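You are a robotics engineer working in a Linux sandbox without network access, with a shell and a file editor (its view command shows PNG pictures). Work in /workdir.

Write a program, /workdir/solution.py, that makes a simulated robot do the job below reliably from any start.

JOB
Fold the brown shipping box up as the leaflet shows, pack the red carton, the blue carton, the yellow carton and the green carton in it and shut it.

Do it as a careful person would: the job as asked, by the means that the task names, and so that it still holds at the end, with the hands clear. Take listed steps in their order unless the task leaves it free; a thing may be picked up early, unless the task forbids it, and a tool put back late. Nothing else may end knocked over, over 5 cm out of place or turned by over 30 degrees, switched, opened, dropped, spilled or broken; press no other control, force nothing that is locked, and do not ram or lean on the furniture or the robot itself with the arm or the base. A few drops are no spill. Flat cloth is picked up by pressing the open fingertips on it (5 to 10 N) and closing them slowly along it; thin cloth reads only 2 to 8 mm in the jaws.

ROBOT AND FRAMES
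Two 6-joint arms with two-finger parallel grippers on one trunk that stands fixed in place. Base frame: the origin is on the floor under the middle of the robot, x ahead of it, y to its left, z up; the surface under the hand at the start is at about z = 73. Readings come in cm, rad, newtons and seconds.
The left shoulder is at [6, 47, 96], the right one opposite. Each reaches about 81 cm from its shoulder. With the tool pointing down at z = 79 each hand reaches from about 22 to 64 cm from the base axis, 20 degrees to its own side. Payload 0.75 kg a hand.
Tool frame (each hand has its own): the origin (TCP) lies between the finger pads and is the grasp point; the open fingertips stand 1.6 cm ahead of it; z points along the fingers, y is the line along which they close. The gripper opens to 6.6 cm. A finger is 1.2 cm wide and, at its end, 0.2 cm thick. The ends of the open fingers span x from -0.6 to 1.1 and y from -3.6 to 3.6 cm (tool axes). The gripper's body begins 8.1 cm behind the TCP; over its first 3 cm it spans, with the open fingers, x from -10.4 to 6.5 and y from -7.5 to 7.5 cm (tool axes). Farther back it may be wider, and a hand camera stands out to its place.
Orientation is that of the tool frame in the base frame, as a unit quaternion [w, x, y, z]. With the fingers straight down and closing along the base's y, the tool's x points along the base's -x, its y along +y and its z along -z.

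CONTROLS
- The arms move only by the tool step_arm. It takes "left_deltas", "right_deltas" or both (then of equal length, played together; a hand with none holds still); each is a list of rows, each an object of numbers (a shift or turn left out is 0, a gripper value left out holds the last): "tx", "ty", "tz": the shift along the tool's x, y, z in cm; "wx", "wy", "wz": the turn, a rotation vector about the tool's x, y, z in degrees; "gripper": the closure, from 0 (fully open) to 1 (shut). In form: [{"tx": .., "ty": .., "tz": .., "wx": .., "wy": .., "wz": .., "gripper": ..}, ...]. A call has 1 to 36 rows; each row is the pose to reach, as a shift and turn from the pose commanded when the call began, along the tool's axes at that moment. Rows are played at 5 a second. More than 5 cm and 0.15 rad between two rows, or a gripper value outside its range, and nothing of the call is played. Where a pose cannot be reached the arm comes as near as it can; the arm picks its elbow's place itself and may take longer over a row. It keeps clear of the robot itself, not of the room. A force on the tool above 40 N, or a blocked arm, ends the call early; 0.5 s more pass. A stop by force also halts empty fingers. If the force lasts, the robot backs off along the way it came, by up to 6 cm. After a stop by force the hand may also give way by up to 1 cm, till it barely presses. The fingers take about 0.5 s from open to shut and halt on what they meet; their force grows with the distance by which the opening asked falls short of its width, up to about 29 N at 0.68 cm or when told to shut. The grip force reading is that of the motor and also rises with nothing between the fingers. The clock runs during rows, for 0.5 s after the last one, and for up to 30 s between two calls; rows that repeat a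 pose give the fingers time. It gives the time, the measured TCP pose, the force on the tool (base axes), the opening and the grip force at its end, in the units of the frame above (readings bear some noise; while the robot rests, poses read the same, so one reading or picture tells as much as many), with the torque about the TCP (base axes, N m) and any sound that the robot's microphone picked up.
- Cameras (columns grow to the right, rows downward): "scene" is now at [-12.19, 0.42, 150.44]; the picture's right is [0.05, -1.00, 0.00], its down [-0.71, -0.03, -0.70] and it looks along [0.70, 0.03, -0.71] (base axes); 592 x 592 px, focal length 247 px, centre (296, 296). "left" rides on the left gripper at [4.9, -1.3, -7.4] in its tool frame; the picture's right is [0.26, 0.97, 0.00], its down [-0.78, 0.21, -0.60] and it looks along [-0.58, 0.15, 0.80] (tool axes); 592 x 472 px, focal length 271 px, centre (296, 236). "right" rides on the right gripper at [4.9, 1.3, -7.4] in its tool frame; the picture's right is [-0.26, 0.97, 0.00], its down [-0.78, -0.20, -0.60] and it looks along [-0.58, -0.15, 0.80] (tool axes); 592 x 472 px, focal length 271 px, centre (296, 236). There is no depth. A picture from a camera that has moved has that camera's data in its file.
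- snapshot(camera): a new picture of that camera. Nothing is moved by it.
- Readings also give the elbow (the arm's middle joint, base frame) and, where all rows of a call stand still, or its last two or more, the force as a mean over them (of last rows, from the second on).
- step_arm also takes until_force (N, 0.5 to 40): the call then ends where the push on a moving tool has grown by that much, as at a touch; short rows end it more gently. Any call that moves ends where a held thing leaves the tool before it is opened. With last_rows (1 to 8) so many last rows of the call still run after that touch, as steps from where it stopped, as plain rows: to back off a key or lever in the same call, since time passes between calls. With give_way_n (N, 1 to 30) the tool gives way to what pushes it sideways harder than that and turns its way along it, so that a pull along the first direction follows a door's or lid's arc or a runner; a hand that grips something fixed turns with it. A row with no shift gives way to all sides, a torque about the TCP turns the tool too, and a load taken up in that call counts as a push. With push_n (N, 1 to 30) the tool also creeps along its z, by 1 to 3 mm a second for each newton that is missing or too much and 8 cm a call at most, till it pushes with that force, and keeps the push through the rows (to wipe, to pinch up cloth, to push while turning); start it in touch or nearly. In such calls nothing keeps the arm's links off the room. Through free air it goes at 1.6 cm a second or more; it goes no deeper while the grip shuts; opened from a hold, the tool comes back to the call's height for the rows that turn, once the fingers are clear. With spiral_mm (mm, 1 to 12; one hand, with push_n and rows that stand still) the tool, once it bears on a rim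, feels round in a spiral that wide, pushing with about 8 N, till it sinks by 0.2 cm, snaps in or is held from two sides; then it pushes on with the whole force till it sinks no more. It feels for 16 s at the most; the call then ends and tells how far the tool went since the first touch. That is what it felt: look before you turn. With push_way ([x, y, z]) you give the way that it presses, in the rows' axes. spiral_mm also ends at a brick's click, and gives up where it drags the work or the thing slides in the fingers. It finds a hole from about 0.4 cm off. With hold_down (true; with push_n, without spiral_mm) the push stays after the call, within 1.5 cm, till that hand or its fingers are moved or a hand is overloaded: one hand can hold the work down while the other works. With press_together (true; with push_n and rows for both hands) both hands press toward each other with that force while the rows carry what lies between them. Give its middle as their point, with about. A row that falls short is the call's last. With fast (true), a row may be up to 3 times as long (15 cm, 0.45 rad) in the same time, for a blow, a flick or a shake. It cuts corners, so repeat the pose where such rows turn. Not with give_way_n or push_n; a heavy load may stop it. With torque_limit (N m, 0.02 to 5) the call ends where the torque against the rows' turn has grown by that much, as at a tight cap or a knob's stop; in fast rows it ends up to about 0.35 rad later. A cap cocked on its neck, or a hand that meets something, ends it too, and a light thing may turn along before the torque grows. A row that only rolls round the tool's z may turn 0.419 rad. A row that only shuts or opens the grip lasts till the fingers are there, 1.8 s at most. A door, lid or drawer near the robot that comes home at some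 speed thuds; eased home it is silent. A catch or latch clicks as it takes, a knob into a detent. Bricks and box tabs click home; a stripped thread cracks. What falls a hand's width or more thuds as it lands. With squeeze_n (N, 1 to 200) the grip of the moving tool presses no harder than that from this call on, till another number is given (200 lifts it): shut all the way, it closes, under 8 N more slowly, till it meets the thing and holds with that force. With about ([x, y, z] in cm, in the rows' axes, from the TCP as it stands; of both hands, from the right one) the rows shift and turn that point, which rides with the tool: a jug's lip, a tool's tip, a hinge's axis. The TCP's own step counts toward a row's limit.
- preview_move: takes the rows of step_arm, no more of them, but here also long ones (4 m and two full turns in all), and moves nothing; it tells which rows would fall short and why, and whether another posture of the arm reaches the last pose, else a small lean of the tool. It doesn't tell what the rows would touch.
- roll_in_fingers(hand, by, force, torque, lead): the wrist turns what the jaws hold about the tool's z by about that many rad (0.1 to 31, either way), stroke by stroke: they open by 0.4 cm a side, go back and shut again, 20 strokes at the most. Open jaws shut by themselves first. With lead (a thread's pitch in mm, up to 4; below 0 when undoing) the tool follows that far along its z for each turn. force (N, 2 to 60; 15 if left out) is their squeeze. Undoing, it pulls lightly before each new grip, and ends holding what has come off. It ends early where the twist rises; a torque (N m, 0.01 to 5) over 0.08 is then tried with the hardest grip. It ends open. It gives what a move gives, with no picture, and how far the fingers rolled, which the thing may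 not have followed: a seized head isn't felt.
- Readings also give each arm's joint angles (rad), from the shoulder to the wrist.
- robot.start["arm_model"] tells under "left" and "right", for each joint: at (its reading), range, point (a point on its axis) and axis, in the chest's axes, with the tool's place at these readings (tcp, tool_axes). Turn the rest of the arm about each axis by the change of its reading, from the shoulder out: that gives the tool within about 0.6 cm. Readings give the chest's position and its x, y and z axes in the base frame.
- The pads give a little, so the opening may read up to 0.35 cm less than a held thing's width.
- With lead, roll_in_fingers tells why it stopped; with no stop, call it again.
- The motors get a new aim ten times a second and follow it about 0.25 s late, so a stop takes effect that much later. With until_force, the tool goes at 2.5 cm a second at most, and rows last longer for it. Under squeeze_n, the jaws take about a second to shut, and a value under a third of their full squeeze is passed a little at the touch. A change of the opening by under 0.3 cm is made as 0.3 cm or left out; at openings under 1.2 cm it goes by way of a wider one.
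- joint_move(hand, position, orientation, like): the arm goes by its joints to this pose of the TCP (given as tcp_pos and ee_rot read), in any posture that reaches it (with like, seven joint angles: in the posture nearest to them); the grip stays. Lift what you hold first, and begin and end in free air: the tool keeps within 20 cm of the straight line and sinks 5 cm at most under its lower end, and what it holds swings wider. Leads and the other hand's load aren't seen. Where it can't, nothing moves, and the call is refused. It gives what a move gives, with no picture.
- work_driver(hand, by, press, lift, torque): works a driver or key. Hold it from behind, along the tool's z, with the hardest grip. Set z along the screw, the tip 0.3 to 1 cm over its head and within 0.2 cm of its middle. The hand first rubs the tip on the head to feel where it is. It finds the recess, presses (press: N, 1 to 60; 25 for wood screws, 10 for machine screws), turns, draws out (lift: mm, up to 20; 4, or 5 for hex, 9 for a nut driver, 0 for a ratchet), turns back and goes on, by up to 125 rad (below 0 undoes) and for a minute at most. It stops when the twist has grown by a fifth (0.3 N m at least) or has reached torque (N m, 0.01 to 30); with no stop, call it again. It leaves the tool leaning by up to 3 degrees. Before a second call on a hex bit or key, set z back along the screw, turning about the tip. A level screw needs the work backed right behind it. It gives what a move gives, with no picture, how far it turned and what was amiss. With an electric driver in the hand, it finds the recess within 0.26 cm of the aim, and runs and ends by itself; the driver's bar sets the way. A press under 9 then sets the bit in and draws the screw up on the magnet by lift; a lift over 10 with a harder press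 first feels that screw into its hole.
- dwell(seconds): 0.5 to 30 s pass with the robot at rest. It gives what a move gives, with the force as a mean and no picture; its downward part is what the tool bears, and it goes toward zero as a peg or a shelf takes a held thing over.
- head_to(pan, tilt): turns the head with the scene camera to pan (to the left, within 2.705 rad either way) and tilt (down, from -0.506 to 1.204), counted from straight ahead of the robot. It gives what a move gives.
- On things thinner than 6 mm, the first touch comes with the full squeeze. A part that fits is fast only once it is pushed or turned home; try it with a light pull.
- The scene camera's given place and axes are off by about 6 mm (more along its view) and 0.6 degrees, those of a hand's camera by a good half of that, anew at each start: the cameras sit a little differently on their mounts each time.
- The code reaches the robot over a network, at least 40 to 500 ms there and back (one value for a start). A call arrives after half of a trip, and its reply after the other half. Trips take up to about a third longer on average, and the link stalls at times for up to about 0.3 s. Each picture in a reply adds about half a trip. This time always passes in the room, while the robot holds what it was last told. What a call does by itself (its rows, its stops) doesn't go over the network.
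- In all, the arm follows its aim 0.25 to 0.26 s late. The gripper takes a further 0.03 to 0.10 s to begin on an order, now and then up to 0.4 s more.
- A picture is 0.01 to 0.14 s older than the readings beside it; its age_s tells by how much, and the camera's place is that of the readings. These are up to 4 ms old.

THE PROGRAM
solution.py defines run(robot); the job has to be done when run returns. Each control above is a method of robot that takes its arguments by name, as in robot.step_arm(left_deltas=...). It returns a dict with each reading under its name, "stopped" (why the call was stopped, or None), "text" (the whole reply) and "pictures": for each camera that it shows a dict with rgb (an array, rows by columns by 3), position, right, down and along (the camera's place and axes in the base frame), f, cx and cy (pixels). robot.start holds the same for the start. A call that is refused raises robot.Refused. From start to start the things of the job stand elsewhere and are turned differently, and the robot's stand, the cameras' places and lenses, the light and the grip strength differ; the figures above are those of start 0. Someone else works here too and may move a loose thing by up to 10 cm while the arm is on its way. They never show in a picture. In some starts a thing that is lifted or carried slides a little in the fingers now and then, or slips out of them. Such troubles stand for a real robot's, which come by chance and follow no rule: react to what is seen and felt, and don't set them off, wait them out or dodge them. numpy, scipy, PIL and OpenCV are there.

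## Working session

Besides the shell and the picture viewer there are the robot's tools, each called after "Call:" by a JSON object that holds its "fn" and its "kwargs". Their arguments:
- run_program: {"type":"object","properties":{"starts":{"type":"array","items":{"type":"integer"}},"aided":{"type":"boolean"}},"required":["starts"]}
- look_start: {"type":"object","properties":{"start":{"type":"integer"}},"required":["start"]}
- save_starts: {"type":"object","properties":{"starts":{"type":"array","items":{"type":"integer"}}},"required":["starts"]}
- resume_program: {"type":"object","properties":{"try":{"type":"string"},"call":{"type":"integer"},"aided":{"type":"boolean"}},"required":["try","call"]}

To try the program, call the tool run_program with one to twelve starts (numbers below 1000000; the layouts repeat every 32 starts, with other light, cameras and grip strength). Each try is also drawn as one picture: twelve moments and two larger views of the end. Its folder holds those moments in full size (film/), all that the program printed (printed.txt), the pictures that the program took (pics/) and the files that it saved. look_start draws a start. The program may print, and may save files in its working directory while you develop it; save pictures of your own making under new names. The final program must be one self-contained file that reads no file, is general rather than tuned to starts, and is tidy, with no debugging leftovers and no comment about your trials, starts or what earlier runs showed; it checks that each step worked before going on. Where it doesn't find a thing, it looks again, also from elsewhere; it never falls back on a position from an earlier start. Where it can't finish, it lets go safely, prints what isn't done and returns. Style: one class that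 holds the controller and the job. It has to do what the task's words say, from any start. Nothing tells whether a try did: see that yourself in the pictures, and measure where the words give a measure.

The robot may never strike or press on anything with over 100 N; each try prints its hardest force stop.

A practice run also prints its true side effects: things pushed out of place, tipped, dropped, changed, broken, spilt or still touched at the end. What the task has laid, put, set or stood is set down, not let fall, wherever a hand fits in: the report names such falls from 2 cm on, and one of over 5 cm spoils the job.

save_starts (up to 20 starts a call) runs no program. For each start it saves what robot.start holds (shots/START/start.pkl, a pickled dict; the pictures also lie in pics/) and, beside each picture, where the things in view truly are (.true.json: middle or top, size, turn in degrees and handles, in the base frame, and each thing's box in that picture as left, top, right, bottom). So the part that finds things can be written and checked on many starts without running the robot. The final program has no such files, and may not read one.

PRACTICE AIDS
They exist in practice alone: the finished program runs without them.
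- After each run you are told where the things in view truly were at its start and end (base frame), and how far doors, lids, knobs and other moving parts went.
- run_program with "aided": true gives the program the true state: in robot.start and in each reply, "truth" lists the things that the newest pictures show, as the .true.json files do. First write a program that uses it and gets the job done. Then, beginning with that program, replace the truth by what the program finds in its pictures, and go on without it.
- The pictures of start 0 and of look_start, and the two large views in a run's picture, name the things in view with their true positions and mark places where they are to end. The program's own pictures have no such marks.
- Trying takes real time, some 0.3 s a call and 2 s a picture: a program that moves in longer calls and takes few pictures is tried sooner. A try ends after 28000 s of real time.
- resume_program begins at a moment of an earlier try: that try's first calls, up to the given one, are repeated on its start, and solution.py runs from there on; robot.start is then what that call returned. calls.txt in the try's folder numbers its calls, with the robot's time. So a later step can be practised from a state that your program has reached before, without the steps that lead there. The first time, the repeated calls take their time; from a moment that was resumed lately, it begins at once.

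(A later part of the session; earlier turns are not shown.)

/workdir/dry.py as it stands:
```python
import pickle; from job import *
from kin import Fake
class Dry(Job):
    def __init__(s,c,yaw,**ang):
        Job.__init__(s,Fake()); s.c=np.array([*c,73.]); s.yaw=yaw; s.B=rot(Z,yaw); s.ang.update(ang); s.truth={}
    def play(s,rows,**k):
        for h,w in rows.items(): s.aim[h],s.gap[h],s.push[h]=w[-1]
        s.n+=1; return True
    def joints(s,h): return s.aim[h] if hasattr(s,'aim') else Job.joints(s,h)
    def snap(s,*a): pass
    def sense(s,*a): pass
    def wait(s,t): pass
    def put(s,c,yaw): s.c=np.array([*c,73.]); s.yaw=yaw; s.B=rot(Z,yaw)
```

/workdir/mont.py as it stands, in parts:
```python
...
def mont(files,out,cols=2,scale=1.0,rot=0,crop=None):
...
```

```bash
cd /workdir && cat job.py
```

```text
from dev import *
NAMES={v:k for k,v in SHORT.items()}
def cs(deg): return np.cos(np.radians(deg)),np.sin(np.radians(deg))
def atan(y,x): return np.degrees(np.arctan2(y,x))
class Job(Dev):
    def __init__(s,robot,run=None):
        Dev.__init__(s,robot); s.ang={k:0. for k in NAMES}; s.restore(run); s.offset=CAL0; s.verbose=False
        for o in s.out: s.upd(o['truth'])
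        s.upd()
    def upd(s,t=None):
        t=s.truth if t is None else t
        if 'box' in t: s.yaw=t['box']['yaw']; s.B=rot(Z,s.yaw); s.c=np.array([*t['box']['centre'][:2],73.])
        for k,v in NAMES.items():
            if v in t: s.ang[k]=t[v]['now']
    def sense(s,tag=''):
        v=s.verbose; s.verbose=False; s.snap('scene'); s.verbose=v; s.upd(); print('   sense',tag,s.n,s.tstr())
    def wait(s,t):
        r=s.robot.dwell(seconds=t); s.n+=1; s.take(r); s.upd()
    def grip(s,h): return s.reading[h+'_finger_force']
    def side(s,h): return Y if h=='left' else -Y
    def best(s,h,poses,options,enough=.25,other=None):
        ms=[]
        if other is None: other=hull(*s.aimed(HANDS[h=='left']),s.gap[HANDS[h=='left']])
        for o in options:
            ms.append(s.room(h,poses(o),other))
            if ms[-1]>enough: break
        k=int(np.argmax(ms)); print('   option',options[k],np.round(ms,2))
        if ms[k]<.05:
            for o in options: print('      ',o,s.why(h,poses(o),other))
        if ms[k]<0: raise Failure('no option')
        return options[k]
    def tool(s,h,u,ph,ga):
        t=np.cross(Z,u); t=t*np.sign(t@(s.side(h)-.8*X)); 
        c,sn=cs(ph); y=u*c+Z*sn; z=u*sn-Z*c
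        ga,flip=ga if isinstance(ga,tuple) else (ga,1)
        cg,sgm=cs(ga); sg=np.sign(u@(X*s.side(h)[1]+.8*Y))*flip
        return frame(z*cg-t*sgm,y*sg),y,-z*.6*abs(sgm)
    def jaw(s,h,H,u,ga,x,z,ph,g,P=0,S=0,sq=0,end=1):
        """end=+1: outer fingertip at (x,z) from the hinge, -1: inner fingertip"""
        R,y,o=s.tool(h,u,ph,ga); return (H+u*x+Z*z-end*y*g/2+o,R,max(0,g-sq),-P*Z-S*u)
    def tips(s,h,H,u,ga):
        p,R=s.pose(h); y=R[:,1]*np.sign(R[:,1]@u); p=p-s.tool(h,u,0,ga)[2]-H
        return p+y*s.width(h)/2,p-y*s.width(h)/2
    def over(s,h,pose,z=81):
        """rise, travel, and stop above the pose"""
        p,R=s.aimed(h); q=np.array(pose[0])
        if p[2]<z-.5: s.go(h,np.r_[p[:2],z])
        s.travel(h,np.r_[q[:2],max(z,q[2])],pose[1],pose[2])
    def pinch(s,h,H,u,ga,L,top=12.5,P=18,S=5):
        """lifts a flat wall a little; gives the way to let go"""
        g0=6.6; outer=lambda *a,**k:s.jaw(h,H,u,ga,*a,**k); tips=lambda:s.tips(h,H,u,ga)
        s.over(h,outer(L+.7,3,2,g0))
        s.move({h:[outer(L+.7,2,2,g0)]},squeeze_n=200)
        s.move({h:[outer(L+.7,.55,2,g0),outer(L+.7,.55,2,g0,15)]},step=.6); zi=tips()[1][2]
        s.move({h:[outer(L+.7,.55,2,g0),outer(L+.7,0,-6,g0),outer(L+.7,0,-6,g0,6)]},step=.6); zo=tips()[0][2]
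        ph=np.degrees(np.arcsin((zo-zi)/g0))-.3
        s.move({h:[outer(L+.7,zo,-6,g0,5),outer(L-.3,zo,-6,g0,5,2)]},step=.3)
        x=tips()[0]@u; a=g0-L
        inner=lambda a,*r,up=0:s.jaw(h,H,u,ga,x-L-a,zi+up,*r,end=-1)
        s.move({h:[inner(a,ph,g0,6),inner(a,ph,g0,P)]})
        s.move({h:[inner(a-.35,ph,g0-.35,P,S,.3)]})
        def edge(th):
            b=a-.45-.015*th; c,sn=cs(th); D=np.array([L*c+.15*sn+b,L*sn-.15*c+.15+zo-zi])
            return b,atan(D[1],D[0]),np.linalg.norm(D)
        s.move({h:[inner(*edge(th),P,S,.35) for th in (4,8,top)]},swing=.012); a,ph,g=edge(top)
        s.upd(); print('pinched',s.tstr(),s.grip(h),np.array([zi,zo,x]))
        return [inner(a,ph,g+.2,4),inner(a,ph,g0,up=.5),inner(a-.5,0,g0,up=3),inner(a-.5,0,g0,up=8)]
    def bite_path(s,L,th0,top,most,clear=.7):
        c0,s0=cs(th0); E=L*c0+.15*s0; a=min(5.2,6.6-E-clear); sl=L*s0-.25
        def at(th):
            c,sn=cs(th); D=np.array([L*c+.15*sn+a,L*sn-.15*c-.15])
            stuck=atan(D[1],D[0])-np.degrees(np.arcsin(min(1,sl/np.linalg.norm(D))))
            ph=min(most,max(stuck,th-75)); cp,sp=cs(ph)
            g=D@[cp,sp]-.07*(D@[-sp,cp]) if th-ph<86 else (.15+a*sn+.15*c)/(sn*cp-c*sp)
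            return ph,g,stuck
        end=th0
        while end<top and (at(end+1)[2]<most or end-most>47): end+=1
        return a,[(th,*at(th)[:2]) for th in np.linspace(th0,end,9)]
    def bite(s,h,key,hinge,out,L,top=140,P=16,S=4,th0=None,helper=None,other=None):
        s.upd(); H=s.W(*hinge,0); u=s.B@out; th0=th0 or s.ang[key]
        def poses(o):
            a,way=s.bite_path(L,th0,top,o[1])
            return [s.jaw(h,H,u,o[0],-a,8,0,6.6,end=-1)]+[s.jaw(h,H,u,o[0],-a-.6*(ph>9),.3,ph,g,end=-1) for th,ph,g in way[::4]]
        ga,most=s.best(h,poses,[(ga,m) for m in (42,32) for ga in ((12,6,24,35,0) if helper is None else (30,35,24))],.2,other)
        a,way=s.bite_path(L,th0,top,most); _,ph,g=way[0]; g0=min(6.6,g+1.3)
        inner=lambda *r,up=0,dx=0:s.jaw(h,H,u,ga,dx-a,.3+up,*r,end=-1)
        s.over(h,inner(ph,g0)); s.move({h:[inner(ph,g0,up=L*cs(th0)[1]+1),inner(ph,g0,up=.6)]},step=1.2,squeeze_n=9)
        if helper: leave,moved=helper(); H=H+moved
        s.move({h:[inner(ph,g0,up=.2),inner(ph,g0,P)]},step=.5)
        s.move({h:[inner(ph,g,P,S,.9)]*3})
        if helper: s.move(leave,step=1)
        o=f'bite {th0:.0f} a={a:.1f}'
        for th,ph,g in way:
            s.move({h:[inner(ph,g,np.interp(th,(120,145),(P,26)),S,np.interp(th,(50,90,125,145),(.9,.3,.3,.6)))]},swing=.025,squeeze_n=9 if th<125 else 20); s.upd()
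            o+=f' {th:.0f}:{s.ang[key]:.0f}/{s.grip(h):.0f}/{s.width(h)-g:.1f}/a{-(s.tips(h,s.W(*hinge,0),u,ga)[1]@u):.1f}'
        s.wait(2); print(o,'held',s.ang[key])
        s.move({h:[inner(ph,min(6.6,g+1.5),10),inner(ph,min(6.6,g+3),8),inner(ph-5,6.6,2),inner(ph/2,6.6,up=.5,dx=.3),inner(0,6.6,up=2,dx=.8),inner(0,6.6,up=6,dx=.8)]},step=.6,squeeze_n=200)
        s.sense()
    def relay(s,A,B,key,sx,L=4.78):
        s.upd(); u=s.B@X*sx; ya=5.8*np.sign((s.B@Y)@s.side(A)); H=s.W(9.65*sx,ya,0); h=A; g0=6.6
        ga=s.best(h,lambda ga:[s.jaw(h,H,u,ga,L+.7,8,2,g0),s.jaw(h,H,u,ga,L+.7,0,-6,g0),s.jaw(h,H,u,ga,L-1,1,10,g0)],(30,35,40),.14,np.zeros((1,3)))
        def helper():
            c=s.c; return {A:s.pinch(A,H,u,ga,L)},-.3*u
        s.bite(B,key,(9.65*sx,-ya),X*sx,L,th0=12,helper=helper,other=hull(*s.jaw(h,H,u,ga,L,0,0,g0)))
    def take_wall(s,h,key,sx,y,c,yaw,extra=None):
        s.upd(); H=s.W(9.65*sx,y,0); u=s.B@X*sx; th=s.ang[key]; ct,st=cs(th); T=rot(Z,(yaw-s.yaw+180)%360-180)
        at=lambda ga,r,g:s.jaw(h,H,u,ga,.3*(g>0),.15+r,0,g,end=0)
        moved=lambda p:(np.array([*c,73.05])+T@(p[0]-s.c),T@p[1],p[2])
        ga=s.best(h,lambda ga:[at(ga,8,4),at(ga,2,4),moved(at(ga,2,4)),moved(at(ga,8,4))],(22,26,18,42),.14)
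        s.over(h,at(ga,7,4)); s.move({h:[at(ga,7,4),at(ga,2,4)]},squeeze_n=200); s.move({h:[at(ga,2,0)]})
        s.move({h:[moved(at(ga,2,0))]},step=1,swing=.04); s.sense('carried')
    def leave_wall(s,h):
        p,R=s.aimed(h); s.move({h:[(p,R,4)]}); s.move({h:[(p-6*R[:,2],R,4)]}); s.sense()
    def heave(s,A,B,sx,top=54):
        """A holds the other side wall flat, B lifts the base by the wall that it grips"""
        s.upd(); u=-s.B@X*sx; ya=4*np.sign((s.B@Y)@s.side(A)); H=s.W(-9.65*sx,ya,0)
        at=lambda ga,up=0,P=0:s.jaw(A,H,u,ga,2.2,.3+up,0,0,P,end=0)
        ga=s.best(A,lambda ga:[at(ga,8),at(ga)],(25,15,35),.2)
        s.over(A,at(ga)); s.move({A:[at(ga,.5),at(ga),at(ga,0,18)]},step=1)
        p,R=s.aimed(B); ax=np.cross(Z,u); O=H+.1*Z; K=p-2*Z
        def lifted(al):
            T=rot(ax,al); T2=rot(ax,al*.6); return O+T@(K-O)+T2@(p-K),T2@R,0
        print('room',s.room(B,[lifted(a) for a in (0,25,top)],hull(*at(ga))))
        s.verbose=True
        for al in (15,30,top): s.move({B:[lifted(a) for a in (al-10,al-5,al)]},step=.8)
        s.wait(3); s.sense('top')
        s.move({B:[lifted(a) for a in np.linspace(top,27,4)]},step=1)
        s.move({A:[at(ga),at(ga,4),at(ga,8)],B:[lifted(25),lifted(12),lifted(0)]},step=1)
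        s.verbose=False; s.sense()
    def hold(s,h,at,P=20,g=6):
        s.upd(); d=s.B@Y*np.sign((s.B@Y)@s.side(h))
        def pose(lean,up=0):
            c,sn=cs(lean); return s.W(*at,.3+.6*sn+up),frame(-Z*c-d*sn,np.cross(d,Z)),g
        p,R,g=pose(s.best(h,lambda l:[pose(l,8),pose(l)],(38,44,30,22),.12))
        s.over(h,(p,R,g)); s.move({h:[(p+.3*Z,R,g),(p,R,g),(p,R,g,-P*Z)]},step=1)
    def unhold(s,h):
        p,R=s.aimed(h); s.move({h:[(p,R),(p+8*Z,R)]})
    def park(s,h):
        p,R=s.aimed(h); s.over(h,(np.array([30,0,92.])+33*s.side(h),frame(-Z,X if h=='left' else -X),6.6),z=85)
    def ear_pose(s,sx,sy,o,e,g=0,up=0,w=87,place=None):
        c,sn=cs(w); v=s.B@(X*sx*c+Z*sn); n=s.B@(-X*sx*sn+Z*c); t=s.B@Y*sy
        ce,se=cs(e); r=t*ce+n*se; m=n*ce-t*se; cl,sl=cs(o[0]); cp,sp=cs(e if place is None else place)
        return s.W(9.65*sx,7.8*sy,.15)+v*2.4+(t*cp+n*sp)*4.4+up*Z,frame(-v*cl-r*sl,m*o[1]),g
    def ear(s,h,key,sx,sy,top=154):
        s.upd(); place=s.ang[key]; e0=max(place,-5); w=88
        o=s.best(h,lambda o:[s.ear_pose(sx,sy,o,e0,4,4,w,place),s.ear_pose(sx,sy,o,e0,4,0,w,place)]+[s.ear_pose(sx,sy,o,e) for e in np.linspace(e0,top,4)]+[s.ear_pose(sx,sy,o,90,3,4)],[(l,f) for l in (0,-10,10) for f in (1,-1)],.2)
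        at=lambda *a,**k:s.ear_pose(sx,sy,o,*a,**k)
        s.over(h,at(e0,4,4,w,place)); s.move({h:[at(e0,4,4,w,place),at(e0,4,0,w,place)]}); s.move({h:[at(e0,2,0,w,place),at(e0,0,0,w)]},step=.6)
        o_=''
        for e in (45,90,120,top):
            s.move({h:[at(x) for x in np.linspace(e0,e,5)]},swing=.08); e0=e; s.upd(); o_+=f" {e}:{s.ang[key]:.0f}/{s.ang['sR' if sx>0 else 'sL']:.0f}"
        s.wait(2); print('   held',o_,s.tstr())
        s.move({h:[at(e) for e in np.linspace(top,90,5)]+[at(90,3)]}); s.move({h:[at(90,3,4)]}); s.sense()
    def drag(s,c,yaw,P=15):
        for i in range(8):
            s.upd(); dy=(yaw-s.yaw+180)%360-180; dc=np.r_[c,73]-s.c
            if abs(dy)<4 and np.linalg.norm(dc)<1.2: return
            pts={h:np.array([0,-9 if (s.B@Y)@s.side(h)<0 else 20,.3]) for h in HANDS}
            far=max(np.linalg.norm(dc+(rot(Z,dy)-np.eye(3))@s.B@p) for p in pts.values()); k=min(1.8,11/far)
            def at(h,u,up=0,P=0):
                B=rot(Z,s.yaw+u*k*dy); p=s.c+u*k*dc+B@pts[h]+up*Z
                return p,frame(-Z-.2*s.side(h),X*s.side(h)[1]),1.5,-P*Z
            for h in HANDS: s.over(h,at(h,0),z=77)
            s.move({h:[at(h,0,.5),at(h,0),at(h,0,0,P)] for h in HANDS},step=1)
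            s.move({h:[at(h,1,0,P),at(h,1),at(h,1,4)] for h in HANDS},step=.8)
            s.sense(f'drag {dc*k} {dy*k:.0f}')
    def raise_end(s,A,B,sy,L,far,sx=1,top=92):
        """A tilts the box by a side wall, B forks the end panel and swings it up"""
        s.upd(); u=s.B@Y*sy; H=s.W(3*sx,8.15*sy,.15); key='sR' if sx>0 else 'sL'
        w=s.B@X*sx; HA=s.W(9.65*sx,-sy*3,0); th=s.ang[key]; ct,st=cs(th)
        at=lambda ga,r,g,P=0:s.jaw(A,HA,w,ga,.3*(g>0),.15+r,0,g,P,end=0)
        rise=4.5; O=s.W(0,-sy*far,0); ax=np.cross(u,Z); reach=far+8.15
        def tilted(ga,k):
            T=rot(ax,k*np.degrees(rise/(reach+L))); p=at(ga,2,0); return O+T@(p[0]-O),T@p[1],0
        def fork(o,th,dz=0,out=0,g=4.6):
            c,sn=cs(th); cp,sp=cs(max(48,th))
            return s.jaw(B,H,u,o,L*c-2.6*cp+out,dz+L*sn-2.6*sp,-42,g)
        th1=np.degrees(np.arcsin(rise/L)); dz=rise*reach/(reach+L); th0=np.degrees(rise/(reach+L))
        ga=s.best(A,lambda ga:[at(ga,8,4),at(ga,2,4),tilted(ga,1)],(22,26,18,42),.14)
        o=s.best(B,lambda o:[fork(o,th0,dz+2,3.5),fork(o,th0,dz-1.3,3.5)]+[fork(o,t) for t in np.linspace(th1,top,4)],[(l,f) for l in (0,15) for f in (1,-1)],.2,hull(*at(ga,2,0)))
        s.over(A,at(ga,7,4)); s.move({A:[at(ga,7,4),at(ga,2,4)]},squeeze_n=200); s.move({A:[at(ga,2,0)]})
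        s.over(B,fork(o,th0,dz+2,3.5)); s.verbose=True
        s.move({A:[tilted(ga,1)],B:[fork(o,th0,dz-1.3,3.5)]},step=.8); s.sense('tilted'); s.snap(B)
        s.move({B:[fork(o,th0,dz-1.3,0)]},step=.8)
        ks=np.linspace(1,0,5)
        s.move({A:[tilted(ga,k) for k in ks]+[at(ga,2,0,15)],B:[fork(o,np.degrees(np.arcsin((rise-k*dz)/L)),k*dz) for k in ks]},step=.6)
        for t in (45,70,top): s.move({B:[fork(o,x) for x in np.linspace(th1,t,5)]},step=1.2); th1=t
        s.wait(1); s.sense('top')
        p,R,g,_=fork(o,60)
        s.move({B:[fork(o,x) for x in np.linspace(top,60,4)]+[fork(o,55,0,1.5),fork(o,55,4,5)]},step=1.2); s.verbose=False
        s.move({A:[at(ga,2,0)]}); s.leave_wall(A)
    def roll(s,h,x0=0,rho=3.1):
        s.upd(); u=-s.B@Y; H=s.W(x0,-8.15,.15); th0=s.ang['fw']
        def way(o):
            w=[]
            for th in np.linspace(th0-12,84,4):
                c,sn=cs(th); w.append(s.jaw(h,H,u,o,(5.4+rho)*c+.3,(5.4+rho)*sn,-42,5.9,end=-1))
            for b,ph in ((-90,-42),(-60,-42),(-30,-38),(0,-30),(25,-20),(45,-12),(65,-4),(90,0)):
                c,sn=cs(b); k=min(90,b+90); x=.7*cs(k)[1]+rho*c+.15*sn; z=4.8+.7*cs(k)[0]-rho*sn+.15*c
                g=5.9 if b<0 else (x+.15+np.interp(b,(0,25,45),(.7,.3,.1)))/cs(ph)[0]
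                w.append(s.jaw(h,H,u,o,-x,z,ph,g,np.interp(b,(-90,-30,25,90),(0,6,9,9)),np.interp(b,(-90,-30,25),(4,4,0)),end=-1))
            return w
        o=s.best(h,lambda o:way(o)[:9],[(l,f) for l in (0,15) for f in (1,-1)],.2); w=way(o); A=HANDS[h=='left']
        s.over(h,(w[0][0]+2*u,*w[0][1:]),z=84); s.move({h:[(w[0][0]+2*u,*w[0][1:]),w[0]]}); s.verbose=True
        s.move({h:w[1:5]},step=1)
        for k,p in enumerate(w[5:]):
            s.move({h:[p]},step=.4)
            if k==5: q,R=s.aimed(A); s.move({A:[(q,R),(q-12*R[:,2],R)]})
        s.move({h:[(*w[-1][:2],0,-5*Z)]*3}); s.wait(1); s.verbose=False
    def crease(s,*a):
        key=a[1]
        for i in range(8):
            if s.ang[key]>82: return
            s.bite(*a) if s.ang[key]>5.5 else s.pinch(*a)
```

```bash
cd /workdir && cat job2.py; cat solution.py
```

```text
from job import *
from model import *
class Job2(Job):
    def upd(s,t=None):
        t=s.truth if t is None else t; Job.upd(s,t)
        if 'lid' in t and 'back wall' not in t:
            p=s.B.T@(np.array(t['lid']['pivot'])-s.c); s.ang['bw']=atan(p[2]-.12,p[1]-8.15)
    def hinge(s,key,along=0,**ang):
        parent,p,u,_=PANELS[key]; R,t=places(s.c,s.B,{**s.ang,**ang})[parent]; a=np.cross(u,Z)
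        return t+R@(np.array([*p,.15])+along*abs(a)),R@u,R@Z,R@abs(a)
    def clear(s,pose,skip=(),**ang):
        P=places(s.c,s.B,{**s.ang,**ang}); r={k:min(gap_to(FILL[k]@R.T+t,*pose[:3]))-.15 for k,(R,t) in P.items() if k not in skip}
        r['table']=hull(*pose[:3])[:,2].min()-73; k=min(r,key=r.get); return f'{k}:{r[k]:.1f}'
    def face(s,H,o,w,rho,g=0,back=0,side=0):
        """jaws along the panel that stands at w degrees from its parent; the inner fingertip is rho from the hinge"""
        p,u,n,t=H; c,sn=cs(w); r=u*c+n*sn; m=n*c-u*sn; cg,sg=cs(o[0]); z=-(r*cg+t*sg)
        return p+r*(rho+.6*abs(sg))-m*(g/2-side)-z*back,frame(z,m*o[1]),g
    def fold(s,h,key,along,leans,top=140,lead=45):
        s.upd(); H=s.hinge(key,along); w0=s.ang[key]+lead
        way=lambda o:[s.face(H,o,w0,.4,4.6,5,.3),s.face(H,o,w0,.4,4.6,0,.3)]+[s.face(H,o,w,.6) for w in np.linspace(w0,top,5)]+[s.face(H,o,85,.6,2.5,0,1.2),s.face(H,o,85,.6,2.5,6,1.2)]
        o=s.best(h,way,[(l,f) for l in leans for f in (1,-1)],.2); w=way(o)
        print('   clear',[s.clear(p,(key,)) for p in w])
        s.over(h,w[0],z=86); s.move({h:w[:2]},squeeze_n=200); s.verbose=True
        s.move({h:[w[2]]*2},step=.5)
        for p in w[3:7]: s.move({h:[p]},swing=.08)
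        s.wait(1); s.move({h:[s.face(H,o,85,.6),w[7]]}); s.move({h:[w[8]]}); s.verbose=False; s.sense()
    def front(s,o,x=0,g=0,up=0,P=0):
        c,sn=cs(o[0]); return s.W(x,-7.8,2+up),frame(s.B@(-Z*c-X*sn),s.B@Y*o[1]),g,-P*Z
    def take_front(s,h,x=0,leans=(0,-10,10)):
        s.upd(); o=s.best(h,lambda o:[s.front(o,x,4,6),s.front(o,x,4)],[(l,f) for l in leans for f in (1,-1)],.2)
        s.over(h,s.front(o,x,4,6)); s.move({h:[s.front(o,x,4,6),s.front(o,x,4)]},squeeze_n=200); s.move({h:[s.front(o,x)]*2}); s.move({h:[s.front(o,x,P=12)]})
    def shift(s,h,c,yaw):
        s.upd(); T=rot(Z,(yaw-s.yaw+180)%360-180); p,R=s.aimed(h); p=np.array([*c,73])+T@(p-s.c)
        s.go(h,s.aimed(h)[0]); s.move({h:[(p+.1*Z,T@R),(p,T@R,None,-12*Z)]},step=1,swing=.04); s.sense('shifted')
    def raise_lid(s,A,B,rest=25,top=90):
        s.upd(); u=s.B@Y; H=s.W(0,8.15,.15); L=24.05; O=s.W(0,-8.3,0); p,R=s.aimed(A); rise=6.
        def tilted(k,P=0):
            T=rot(s.B@X,k*np.degrees(rise/40.5)); return O+T@(p-O),T@R,0,-P*Z
        def fork(o,th,dz=0,out=0,g=4.6):
            c,sn=cs(th); cp,sp=cs(max(48,th)); return s.jaw(B,H,u,o,L*c-2.6*cp+out,dz+L*sn-2.6*sp,-42,g)
        o=s.best(B,lambda o:[fork(o,12,2,3.5),fork(o,12,-1,3.5)]+[fork(o,t) for t in np.linspace(12,top,5)],[(l,f) for l in (0,15,-15) for f in (1,-1)],.2)
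        s.verbose=True; s.move({A:[tilted(0),tilted(1,3)]},swing=.03); s.sense('tilted')
        s.over(B,fork(o,12,2,3.5)); s.move({B:[fork(o,12,-1,3.5),fork(o,12,-1,0)]},step=1); s.snap(B)
        s.move({A:[tilted(0),tilted(0,12)],B:[fork(o,15)]},swing=.03)
        th=15
        for t in (45,70,top,52,rest): s.move({B:[fork(o,x) for x in np.linspace(th,t,5)]},step=1.5); th=t
        s.move({B:[fork(o,rest,1,1.5),fork(o,rest,4,5)]},step=1.2); s.verbose=False; s.sense()
    def side_grip(s,o,y=0,g=0,up=0,P=0,sx=1):
        c,sn=cs(o[0]); return s.W(9.65*sx,y,2+up),frame(s.B@(-Z*c+Y*sn),s.B@X*o[1]),g,-P*Z
    def take_side(s,h,y,leans,flips=(1,-1)):
        s.upd(); o=s.best(h,lambda o:[s.side_grip(o,y,4,6),s.side_grip(o,y,4)],[(l,f) for l in leans for f in flips],.15)
        print('   clear',s.clear(s.side_grip(o,y,4),('sR',)),s.clear(s.side_grip(o,y),('sR',)))
        s.over(h,s.side_grip(o,y,4,6)); s.move({h:[s.side_grip(o,y,4,6),s.side_grip(o,y,4)]},squeeze_n=200); s.move({h:[s.side_grip(o,y)]*2}); s.move({h:[s.side_grip(o,y,P=12)]})
    def fold_flap(s,h,top=141,lead=42):
        s.upd(); b0=s.ang['bw']+s.ang['lid']; H=lambda b:s.hinge('flap',0,bw=b,lid=0)
        way=lambda o:[s.face(H(b0),o,lead,.4,4.6,5,.3),s.face(H(b0),o,lead,.4,4.6,0,.3),s.face(H(b0),o,lead,.6)]+[s.face(H(b),o,w,.6) for b,w in ((8,70),(3,100),(2,top),(15,110),(30,85))]+[s.face(H(30),o,85,.6,3,0,1.5),s.face(H(30),o,85,.6,3,6,1.5)]
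        o=s.best(h,way,[(l,f) for l in (0,15,30,-15) for f in (1,-1)],.2); w=way(o)
        s.over(h,w[0],z=86); s.move({h:w[:2]},squeeze_n=200); s.verbose=True
        s.move({h:[w[2]]*2},step=.5)
        for p in w[3:]: s.move({h:[p]},swing=.08,step=1.2)
        s.verbose=False; s.sense()
    def on_front(s,o,up=0,P=0,g=5):
        c,sn=cs(o[0]); R=frame(s.B@(-Z*c+Y*sn),s.B@X*o[1]); return s.W(0,-7.8+.6*c,5.1+.6*sn+up),R,g,-P*Z
    def press_front(s,h):
        s.upd(); o=s.best(h,lambda o:[s.on_front(o,5),s.on_front(o)],[(l,f) for l in (45,38,30) for f in (1,-1)],.15)
        s.over(h,s.on_front(o,4),z=83); s.move({h:[s.on_front(o,.5),s.on_front(o),s.on_front(o,0,18)]},step=1)
    def sweep_pose(s,o,b,l,r,off=.5,tilt=42):
        R,t=places(s.c,s.B,dict(bw=b,lid=l))['lid']; c,sn=cs(tilt); cg,sg=cs(o[0])
        T=frame(s.B@(-(Z*c+Y*sn)*cg-X*sg),s.B@(Y*c-Z*sn)*o[1])
        return R@np.array([0,12.95+r,-off])+t,T,0
    def sweep_at(s,o,b,l,r,P=0,fwd=0):
        p,R,g=s.sweep_pose(o,b,l,r)
        if r>15: p=p-2.2*s.B@(Y*cs(68)[0]+Z*cs(68)[1])+.3*s.B@Y
        return p-fwd*s.B@Y,R,g,-P*Z
    def on_flap(s,o,l,f,rho=2.3,off=.15,g=5):
        c,sn=cs(o[0]); R=frame(s.B@(-Z*c+Y*sn),s.B@X*o[1]); T,t=places(s.c,s.B,dict(bw=90,lid=l,flap=f))['flap']
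        return T@np.array([0,28.25+rho,.15-off])+t-.6*s.B@(Y*c+Z*sn),R,g
    def corner(s,o,b,l,a,tilt,g,P=0,up=0):
        """rear fingertip on the lid's outer face, a before the flap's hinge"""
        T,t=places(s.c,s.B,dict(bw=b,lid=l))['lid']; c,sn=cs(tilt); cg,sg=cs(o[0]); y=s.B@(Y*c+Z*sn)
        z=s.B@((Y*sn-Z*c)*cg-X*sg)
        return T@np.array([0,28.25-a,0])+t-y*g/2-z*.6*abs(sg)+up*Z,frame(z,y*o[1]),g,-P*Z
    def tuck_pose(s,o,l,f,a=4,rho=2.3,off=0,S=0):
        P=places(s.c,s.B,dict(bw=90,lid=l,flap=f)); U=P['lid'][0]@np.array([0,28.25-a,0])+P['lid'][1]
        L=P['flap'][0]@np.array([0,28.25+rho,-off])+P['flap'][1]; d=s.B.T@(U-L)
        p,R,g,_=s.corner(o,90,l,a,atan(d[2],d[1]),min(6.6,np.linalg.norm(d))); return p,R,g,S*s.B@Y
    def backstop(s,o,off=0,up=0,S=0):
        c,sn=cs(o[0]); return s.W(0,8.3+.6*c+off,3.2+up),frame(s.B@(-Z*c-Y*sn),s.B@X*o[1]),5,-S*s.B@Y
import sys; sys.path.insert(0,'/workdir')
from job2 import *
def run(robot):
    d=Job2(robot,'072_start0'); h='left'; r='right'
    def fine(): print('     ',{v:d.truth[k]['now'] for k,v in SHORT.items() if k in d.truth and v in('sR','sL','fw','wt','iw')})
    try:
        d.upd(); p,R=d.aimed(h); d.go(h,p+7*Z); q,R=d.aimed(r); d.move({r:[(q,R),(q-12*R[:,2],R)]}); d.park(r); d.sense(); fine(); d.verbose=True
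        at=lambda f,z,P=0:(d.W(0,-7.9,z),frame(-Z,d.B@X*f),5,-P*Z)
        f=d.best(h,lambda f:[at(f,8),at(f,5)],(1,-1))
        d.over(h,at(f,8),z=82); d.move({h:[at(f,5.6)]},step=.8)
        for P in (5,10,15,20,26): d.move({h:[at(f,5.15,P)]*2}); fine()
        d.move({h:[at(f,5.5),at(f,9)]}); d.sense(); fine(); d.wait(20); d.sense(); fine()
    finally: d.save()
```

```bash
cd /workdir && cat vis0.py; echo ------; cat t4.py; echo -----; cat kin.py; echo ----; cat t10.py; cat mont.py; ls runs | tail -5; ls runs/073_start0 runs/073_start0/pics | head -50
```

```text
from lib import *
import cv2
from scipy.ndimage import map_coordinates
HALF=[(0,-17.95),(3.5,-17.95),(3.7,-18.25),(6.8,-18.25),(7,-17.95),(9.05,-17.95),(9.3,-13.6),(10,-13.52),(13.2,-13.52),(14.22,-11.55),(14.25,-7.7),(14.43,-7.7),(14.43,7.9),(14.25,7.9),(14.25,11.4),(13.15,13.35),(9.8,13.35),(9.7,13.6),(10.6,14.3),(11.5,15.3),(12.3,16.6),(13,18.05),(13,26.1),(9.2,27.7),(8.6,28.3),(7.45,32.2),(0,32.2)]
def outline(half):
    P=np.array(half+[(-x,y) for x,y in half[::-1]],float)
    pts=[];nrm=[]
    for a,b in zip(P,np.roll(P,-1,0)):
        L=np.linalg.norm(b-a)
        if L<.6: continue
        t=(b-a)/L
        for u in np.arange(.25,L-.2,.4): pts.append(a+t*u); nrm.append([t[1],-t[0]])
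    return np.c_[pts,np.full(len(pts),.3)],np.c_[nrm,np.zeros(len(pts))]
def proj(P,C,R,pic):
    Q=(P-C)@R
    return np.c_[Q[:,0]/Q[:,2]*pic['f']+pic['cx']-.5,Q[:,1]/Q[:,2]*pic['f']+pic['cy']-.5],Q[:,2]
def card(rgb):
    f=cv2.GaussianBlur(rgb.astype(np.float32),(0,0),.8)
    s=f.sum(2)+30
    return (f[...,0]-f[...,1])/s,s
def fit(pic,C,R,pts,nrm,ranges=(45,35,25,15,10,6,4,3,3)):
    c,s=card(pic['rgb']); h,w=c.shape
    for rg in ranges:
        u,z=proj(pts,C,R,pic); u2,_=proj(pts+.01*np.cross(Z,nrm),C,R,pic); u3,_=proj(pts+.01*nrm,C,R,pic)
        t=u2-u; t/=np.linalg.norm(t,axis=1)[:,None]; n=np.c_[t[:,1],-t[:,0]]; n*=np.sign(((u3-u)*n).sum(1))[:,None]
        ok=(z>2)&(u[:,0]>3)&(u[:,0]<w-4)&(u[:,1]>3)&(u[:,1]<h-4)
        k=np.arange(-rg-4,rg+4.01,.5)
        S=u[ok,None]+k[None,:,None]*n[ok,None]
        cs=map_coordinates(c,[S[...,1],S[...,0]],order=1,mode='nearest'); ss=map_coordinates(s,[S[...,1],S[...,0]],order=1,mode='nearest')
        g=cs[:,6:-10]-cs[:,10:-6]
        good=(cs[:,:-16]>.035)&(cs[:,16:]<-.015)&(ss[:,16:]>130)
        g=g*good
        i=g.argmax(1); m=g.max(1)>.02; ar=np.arange(len(i)); ii=np.clip(i,1,g.shape[1]-2)
        g0=cs[:,6:-10]-cs[:,10:-6]
        a,b,cc=g0[ar,ii-1],g0[ar,ii],g0[ar,ii+1]
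        dd=k[8:-8][ii]+.5*np.clip(.5*(a-cc)/np.minimum(a-2*b+cc,-1e-6),-1,1)
        P=pts[ok][m]; N=n[ok][m]; tg=(u[ok]+dd[:,None]*n[ok])[m]
        if len(P)<10: return C,R,0,9
        for it in range(5):
            def res(x):
                return ((proj(P,C+x[:3],Rot.from_rotvec(x[3:]).as_matrix()@R,pic)[0]-tg)*N).sum(1)
            r=res(np.zeros(6)); J=np.array([(res(e*1e-5)-r)/1e-5 for e in np.eye(6)]).T
            wt=1/(1+(r/max(.6,rg/5))**2)
            x=-np.linalg.solve(J.T@(J*wt[:,None])+np.diag([1,1,1,200,200,200])*rg**2/4,J.T@(r*wt))
            C=C+x[:3]; R=Rot.from_rotvec(x[3:]).as_matrix()@R
    k=abs(r)<1.5; fit.last=(P[k],N[k],tg[k])
    return C,R,int(k.sum()),np.median(abs(r))
def campose(pic,c,B):
    R=np.column_stack([pic['right'],pic['down'],pic['along']]); U,_,V=np.linalg.svd(R)
    return B.T@(pic['position']-c),B.T@U@V
def rect(pic,C,R,k=30):
    xs=np.arange(-16,16,1/k); ys=np.arange(-20,34,1/k); gx,gy=np.meshgrid(xs,ys,indexing='ij')
    P=np.c_[gx.ravel(),gy.ravel(),np.full(gx.size,.3)]
    u,z=proj(P,C,R,pic); u[z<1]=-99
    u=u.reshape(*gx.shape,2).astype(np.float32)
    return cv2.remap(pic['rgb'],u[...,0],u[...,1],cv2.INTER_LINEAR),z.reshape(gx.shape)
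------
from vis0 import *
from scipy.optimize import least_squares
out=pickle.load(open('pnp.pkl','rb'))
pic=dict(f=270.8,cx=296,cy=236)
for s in (0,1):
    M,_=pickle.load(open(f'runs/005_start{s}/rec.pkl','rb'))
    for h in H:
        K=Kin(M[h],np.array([0,0,96.]))
        D=[]
        for ss,hh,r,C,R,C0,R0,n,e,cor,c_,B_,cmd,q0 in out:
            if ss!=s or hh!=h: continue
            c,B=c_,B_; q=np.array(r[h+"_joint angles"]); p,Rt,A,P=K.fk(q,True)
            qc,_=K.ik(*cmd,q)
            D.append((q,Rt.T@(C0-p),Rt.T@R0,cor,np.cross(A,p-P)[:,2]/50,np.sign(q-q0)[K.J],C,R,(qc-q)[K.J]))
        mp=np.mean([d[1] for d in D],0); mR=Rot.from_matrix([d[2] for d in D]).mean().as_matrix()
        def cam(x,d):
            q=d[0].copy(); q[K.J]+=x[:6]+x[12:18]*d[4]+x[18:24]*d[5]; p,Rt=K.fk(q)
            return p+Rt@(mp+x[6:9]),Rt@Rot.from_rotvec(x[9:12]).as_matrix()@mR,p
        print(s,h,len(D),mp)
        for nx,sg in((12,[.1]*6+[.5]*3+[.01]*3),(18,[.1]*6+[.5]*3+[.01]*3+[.03]*6),(24,[.1]*6+[.5]*3+[.01]*3+[.03]*12)):
            def res(y,split=False):
                x=np.r_[y[:nx],np.zeros(24-nx)]; o=[]; b=y[nx:]
                for d in D:
                    C,R,_=cam(x,d); P,N,tg=d[3]
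                    o.append(((proj(P@(rot(Z,b[2])@B).T+c+[b[0],b[1],0],C,R,{**pic,'f':270.8+b[3]})[0]-tg)*N).sum(1))
                return o if split else np.r_[np.hstack(o),y[:nx]/sg*3,b[:3]/[.05,.05,.1]*3,b[3]]
            y=least_squares(res,np.zeros(nx+4),loss='soft_l1',x_scale=np.r_[sg,1,1,1,1],max_nfev=12).x
            o=res(y,True); x=np.r_[y[:nx],np.zeros(24-nx)]
            E=[]
            for d in D:
                if len(d[3][0])>120:
                    C,R,p=cam(x,d); E.append(d[6]+d[7]@R.T@(p-C)-p)
            print('  ',nx,'rms px',np.sqrt(np.mean(np.hstack(o)**2)).round(2),'tcp',np.std(E,0),'dq',np.degrees(x[:6]),'mount',x[6:9],np.degrees(x[9:12]),'df',y[-1].round(1))
            if nx>12: print('       grav',np.degrees(x[12:18]),'back',np.degrees(x[18:]))
-----
import pickle, numpy as np
from core import *
np.set_printoptions(precision=2,suppress=True,linewidth=170)
class Fake:
    def __init__(s,n=0): s.start=pickle.load(open(f'/workdir/shots/{n}/start.pkl','rb'))
def make(n=0): return Core(Fake(n))
def margin(d,h,tip,R,q=None):
    q0=d.aim[h].copy() if q is None else q
    best=(-9,None)
    for roll in ((q0[5],) if q is not None else (q0[5],q0[5]-2.5,q0[5]+2)):
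        q1=q0.copy(); q1[5]=roll
        q1,e=d.inverse(h,np.asarray(tip,float),R,q1)
        lo,hi=d.model[h]['range'].T.copy(); lo[2]=.2
        m=min((q1-lo).min(),(hi-q1).min()) if e<.05 else -e/10
        if m>best[0]: best=(m,q1)
    return best
if __name__=='__main__':
    d=make()
    for h in HANDS:
        print(d.model[h]['range'].T); print(d.model[h]['point']); print(d.model[h]['axis'])
    for name,x,u in (('near',30,-X),('near',34,-X),('far',49,X),('far',53,X)):
      for y in (0,6,12,18):
        o=f'{name} x={x} y={y}: '
        for ga in (0,15,30,45):
            ms=[]
            for ph in (-6,20,35,45):
                a=np.radians(ph); yy=u*np.cos(a)+Z*np.sin(a); zz=u*np.sin(a)-Z*np.cos(a)
                z2=zz*np.cos(np.radians(ga))-Y*np.sin(np.radians(ga))
                ms.append(margin(d,'left',np.array([x,y,73.3])+yy*2,frame(z2,yy*np.sign(u[0])))[0])
            o+=f' g{ga}'+str(np.array(ms))
        print(o)
----
import sys,solution,pickle,dry
from dry import *
from job2 import Job2
class Dry2(Dry,Job2):
    def shift(s,h,c,yaw): Job2.shift(s,h,c,yaw); s.put(c,yaw)
run,call=sys.argv[1],int(sys.argv[2])
D=Dry2((36.9,-.3),177); D.save=lambda:0
D.out=[o for o in pickle.load(open(f'runs/{run}/out.pkl','rb')) if o['n']<=call]
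for o in D.out: D.upd(o['truth'])
for k,v in D.out[-1]['state'].items(): setattr(D,k,v)
solution.Job2=lambda r,n:D
solution.run(None)
import sys
from PIL import Image, ImageDraw
def mont(files,out,cols=2,scale=1.0,rot=0,crop=None):
    ims=[Image.open(f).convert('RGB') for f in files]
    if crop: ims=[i.crop(crop) for i in ims]
    ims=[i.rotate(rot).resize((int(i.width*scale),int(i.height*scale)),Image.LANCZOS) for i in ims]
    w=max(i.width for i in ims);h=max(i.height for i in ims)
    W=Image.new('RGB',(cols*w,((len(ims)-1)//cols+1)*h))
    for k,i in enumerate(ims):
        ImageDraw.Draw(i).text((3,3),files[k].split('/')[-1],fill=(255,255,0))
        W.paste(i,(k%cols*w,k//cols*h))
    W.save(out)
069_start0
070_start0
071_start0
072_start0
073_start0
runs/073_start0:
calls.txt
film
film.png
log.pkl
out.pkl
pics
printed.txt
solution.py

runs/073_start0/pics:
347_left.json
347_left.png
352_scene.json
352_scene.png
361_scene.json
361_scene.png
363_scene.json
363_scene.png
```

```bash
cd /workdir && ls shots/0 shots/0/pics; cat shots/0/pics/000_scene.true.json | head -c 5000; echo; cat shots/0/pics/000_scene.json; echo; cat runs/073_start0/calls.txt | tail -20; python3 -c "
import pickle
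s=pickle.load(open('shots/0/start.pkl','rb'))
print(s.keys()); print({k:(v if k!='rgb' else v.shape) for k,v in s['pictures']['left'].items()})
"
```

```text
shots/0:
pics
start.pkl

shots/0/pics:
000_left.json
000_left.png
000_left.true.json
000_right.json
000_right.png
000_right.true.json
000_scene.json
000_scene.png
000_scene.true.json
{"time_s": 0.0, "things": [{"name": "brown shipping box", "centre": [43.1, 3.1, 73.1], "size": [19.3, 16.3, 0.3], "yaw": 161.0, "tilt": 0, "foot_top_z": [73.0, 73.3], "box": [264, 316, 324, 369]}, {"name": "red carton", "centre": [51.0, 33.5, 74.2], "size": [4.4, 4.4, 2.4], "yaw": -124.0, "tilt": 0, "foot_top_z": [73.0, 75.4], "box": [213, 312, 229, 327]}, {"name": "brown shipping box inside", "top": [43.1, 3.0, 73.3], "size": [16.6, 12.6], "yaw": 161.0}, {"name": "blue carton", "centre": [40.9, 43.4, 74.2], "size": [5.6, 3.8, 2.4], "yaw": 110.0, "tilt": 0, "foot_top_z": [73.0, 75.4], "box": [179, 331, 196, 346]}, {"name": "yellow carton", "centre": [37.6, -35.3, 73.9], "size": [6.0, 3.4, 1.8], "yaw": 110.0, "tilt": 0, "foot_top_z": [73.0, 74.8], "box": [392, 350, 413, 364]}, {"name": "green carton", "centre": [61.9, -40.6, 74.1], "size": [7.8, 2.8, 2.2], "yaw": -74.0, "tilt": 0, "foot_top_z": [73.0, 75.2], "box": [390, 302, 411, 313]}, {"name": "brown shipping box lid", "centre": [36.3, -16.4, 73.1], "moves": "turns", "axis": [-0.94, 0.33, 0.0], "pivot": [38.8, -9.1, 73.1], "now": 0.0, "shut_open": [90.0, 0.0], "box": [321, 333, 375, 390]}, {"name": "brown shipping box back wall", "centre": [39.6, -6.9, 73.1], "moves": "turns", "axis": [-0.94, 0.33, 0.0], "pivot": [40.4, -4.6, 73.1], "now": -0.0, "shut_open": [90.0, 0.0], "box": [307, 328, 336, 374]}, {"name": "brown shipping box left lid wing", "centre": [46.6, -20.3, 73.1], "handles":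 [[47.6, -21.8, 73.1]], "moves": "turns", "axis": [-0.33, -0.94, 0.0], "pivot": [45.0, -19.4, 73.1], "now": 0.0, "shut_open": [90.0, 0.0], "box": [337, 329, 373, 344]}, {"name": "brown shipping box right front ear", "centre": [35.3, 17.2, 73.1], "handles": [[36.4, 19.2, 73.1]], "moves": "turns", "axis": [0.94, -0.33, 0.0], "pivot": [34.3, 14.5, 73.1], "now": -0.0, "shut_open": [90.0, 0.0], "box": [246, 349, 265, 364]}, {"name": "brown shipping box lid flap", "centre": [33.1, -25.4, 73.1], "handles": [[32.7, -26.6, 73.1]], "moves": "turns", "axis": [-0.94, 0.33, 0.0], "pivot": [33.8, -23.6, 73.1], "now": 0.0, "shut_open": [90.0, 0.0], "box": [366, 347, 385, 390]}, {"name": "brown shipping box left back ear", "centre": [51.0, -10.8, 73.1], "handles": [[49.4, -12.4, 73.1]], "moves": "turns", "axis": [-0.94, 0.33, 0.0], "pivot": [52.0, -8.3, 73.1], "now": 0.0, "shut_open": [90.0, 0.0], "box": [323, 320, 339, 332]}, {"name": "brown shipping box right lid wing", "centre": [25.8, -13.0, 73.1], "handles": [[24.1, -13.6, 73.1]], "moves": "turns", "axis": [0.33, 0.94, 0.0], "pivot": [27.6, -13.3, 73.1], "now": 0.0, "shut_open": [90.0, 0.0], "box": [322, 374, 363, 398]}, {"name": "brown shipping box wall top", "centre": [47.5, 15.7, 73.1], "moves": "turns", "axis": [0.94, -0.33, 0.0], "pivot": [47.4, 15.3, 73.1], "now": -0.0, "shut_open": [90.0, 0.0], "box": [252, 313, 275, 349]}, {"name": "brown shipping box front wall", "centre": [46.6, 13.1, 73.1], "moves": "turns", "axis": [0.94, -0.33, 0.0], "pivot": [45.8, 10.8, 73.1], "now": -0.0, "shut_open": [90.0, 0.0], "box": [252, 313, 286, 354]}, {"name": "brown shipping box inner wall", "centre": [48.4, 18.2, 73.1], "handles": [[48.9, 19.7, 73.1]], "moves": "turns", "axis": [0.94, -0.33, 0.0], "pivot": [47.6, 16.0, 73.1], "now": -0.0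, "shut_open": [90.0, 0.0], "box": [241, 310, 273, 348]}]}
{"position": [-12.19, 0.42, 150.44], "right": [0.0485, -0.9988, 0.0], "down": [-0.7105, -0.0345, -0.7028], "along": [0.702, 0.0341, -0.7113], "f": 247.1, "cx": 296.0, "cy": 296.0, "age_s": 0.052}
290 594.3 s step_arm
291 595.6 s step_arm
292 595.9 s snapshot
293 596.3 s snapshot
294 598.2 s step_arm
295 601.0 s step_arm
296 602.1 s step_arm
297 605.0 s step_arm
298 605.4 s snapshot
299 609.9 s step_arm
300 611.8 s step_arm
301 613.0 s step_arm
302 614.2 s step_arm
303 615.4 s step_arm
304 616.6 s step_arm
305 618.0 s step_arm
306 620.4 s step_arm
307 620.8 s snapshot
308 641.8 s dwell
309 642.1 s snapshot
dict_keys(['stopped', 'text', 'time', 'left_tcp_pos', 'left_ee_rot', 'left_contact_force', 'left_ft_torque', 'left_gripper_width', 'left_finger_force', 'left_joint angles', 'left_elbow', 'right_tcp_pos', 'right_ee_rot', 'right_contact_force', 'right_ft_torque', 'right_gripper_width', 'right_finger_force', 'right_joint angles', 'right_elbow', 'chest position', 'chest axes', 'head pan, tilt', 'pictures', 'arm_model'])
{'position': array([ 33.14,  16.35, 106.29]), 'right': array([-0.2543,  0.9671,  0.007 ]), 'down': array([0.7806, 0.2009, 0.5919]), 'along': array([ 0.571 ,  0.1561, -0.806 ]), 'f': 270.8, 'cx': 296.0, 'cy': 236.0, 'age_s': 0.028, 'rgb': (472, 592, 3)}
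```

```bash
cd /workdir && cat v1.py; python3 -c "
from mont import mont
import glob
fs=sorted(glob.glob('runs/005_start1/pics/*.png')); print(len(fs), fs[:5])
mont([f'shots/{n}/pics/000_scene.png' for n in (0,3,7,16,20,21)],'pics/a.png',cols=3,scale=1.5,crop=(130,230,480,470))
"; ls runs/*/pics/*left.png runs/*/pics/*right.png | grep -v 005_ | wc -l
```

```text
import pickle,json,numpy as np,cv2
np.set_printoptions(precision=2,suppress=True,linewidth=170)
ims=[]
for s in range(32):
    st=pickle.load(open(f'shots/{s}/start.pkl','rb')); T=json.load(open(f'shots/{s}/pics/000_scene.true.json'))['things']
    b=T[0]; P=st['pictures']
    from scipy.spatial.transform import Rotation as Ro
    o=''
    for h in('left','right'):
        w,x,y,z=st[h+'_ee_rot']; R=Ro.from_quat([x,y,z,w]).as_matrix(); p=P[h]
        o+=f" {R.T@(np.array(p['position'])-st[h+'_tcp_pos'])}{R.T@np.array(p['along'])} f{p['f']:.0f} w{st[h+'_gripper_width']}"
    if s%3==0: print(s,b['centre'],b['yaw'],st['chest position'],o,P['left']['cx'],P['left']['cy'])
    ims.append(cv2.resize(P['left']['rgb'],(222,177),interpolation=cv2.INTER_AREA))
cv2.imwrite('pics/a.png',np.vstack([np.hstack(ims[i:i+6]) for i in range(0,30,6)])[...,::-1])
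print(st['arm_model']['left'])
53 ['runs/005_start1/pics/000_left.png', 'runs/005_start1/pics/000_right.png', 'runs/005_start1/pics/000_scene.png', 'runs/005_start1/pics/004_left.png', 'runs/005_start1/pics/006_left.png']
158
```

View /workdir/pics/a.png

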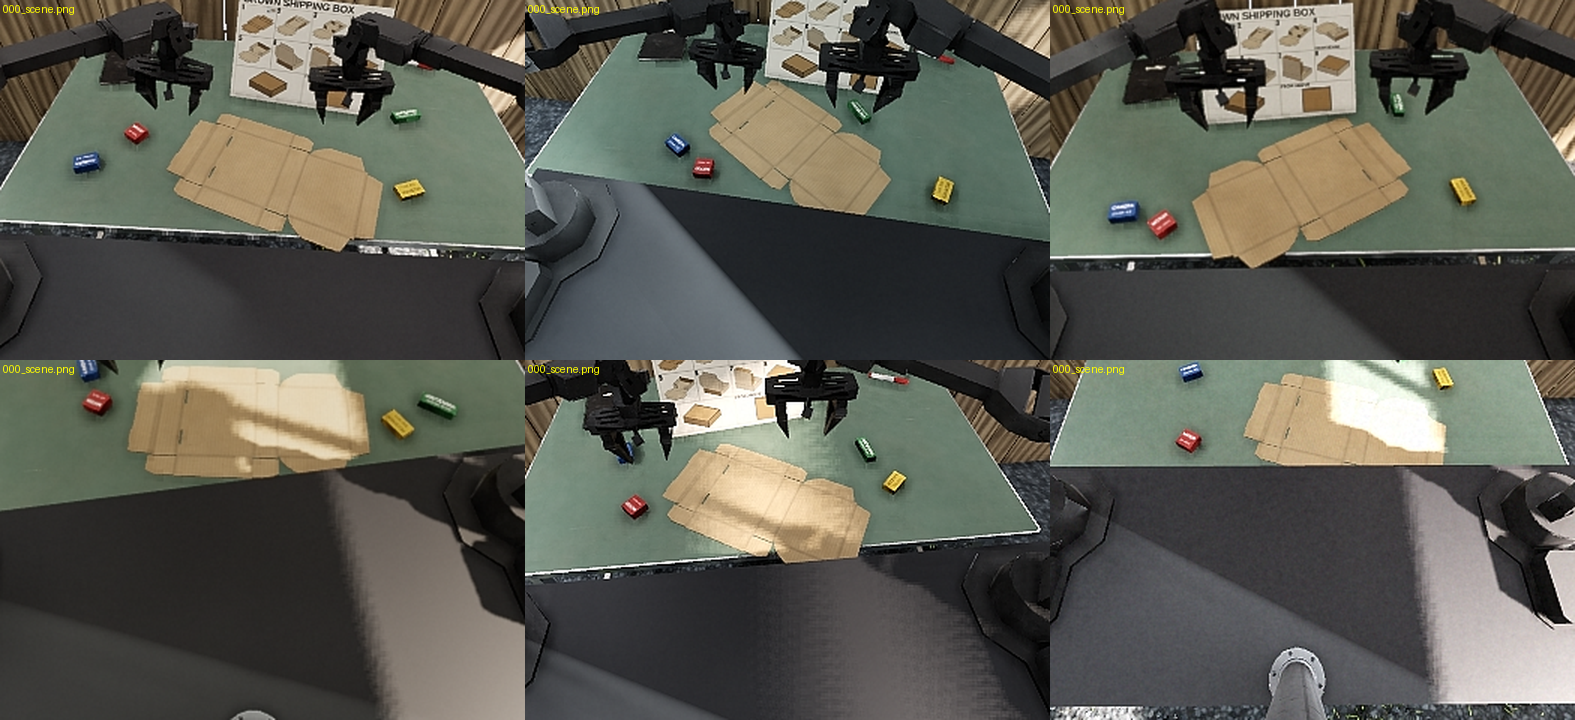

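```bash
cd /workdir && ls runs/0[5-7]*/pics/*left.png runs/0[5-7]*/pics/*right.png | tr '\n' ' ' | head -c 3000; python3 -c "
from mont import mont
mont([f'shots/{n}/pics/000_{h}.png' for n,h in ((16,'left'),(16,'right'),(20,'right'),(21,'left'),(21,'right'),(3,'right'))],'pics/a.png',cols=3,scale=.9)
"
```

```text
runs/052_start0/pics/291_left.png runs/052_start0/pics/324_left.png runs/054_start0/pics/323_right.png runs/055_start0/pics/321_right.png runs/056_start0/pics/389_right.png runs/060_start0/pics/482_left.png runs/060_start0/pics/483_right.png runs/062_start0/pics/521_left.png runs/063_start0/pics/549_left.png runs/064_start0/pics/553_left.png runs/065_start0/pics/528_left.png runs/066_start0/pics/553_left.png runs/066_start0/pics/560_left.png runs/068_start0/pics/300_left.png runs/068_start0/pics/334_left.png runs/069_start0/pics/338_left.png runs/070_start0/pics/338_left.png runs/071_start0/pics/340_left.png runs/072_start0/pics/345_left.png runs/073_start0/pics/347_left.png 
```

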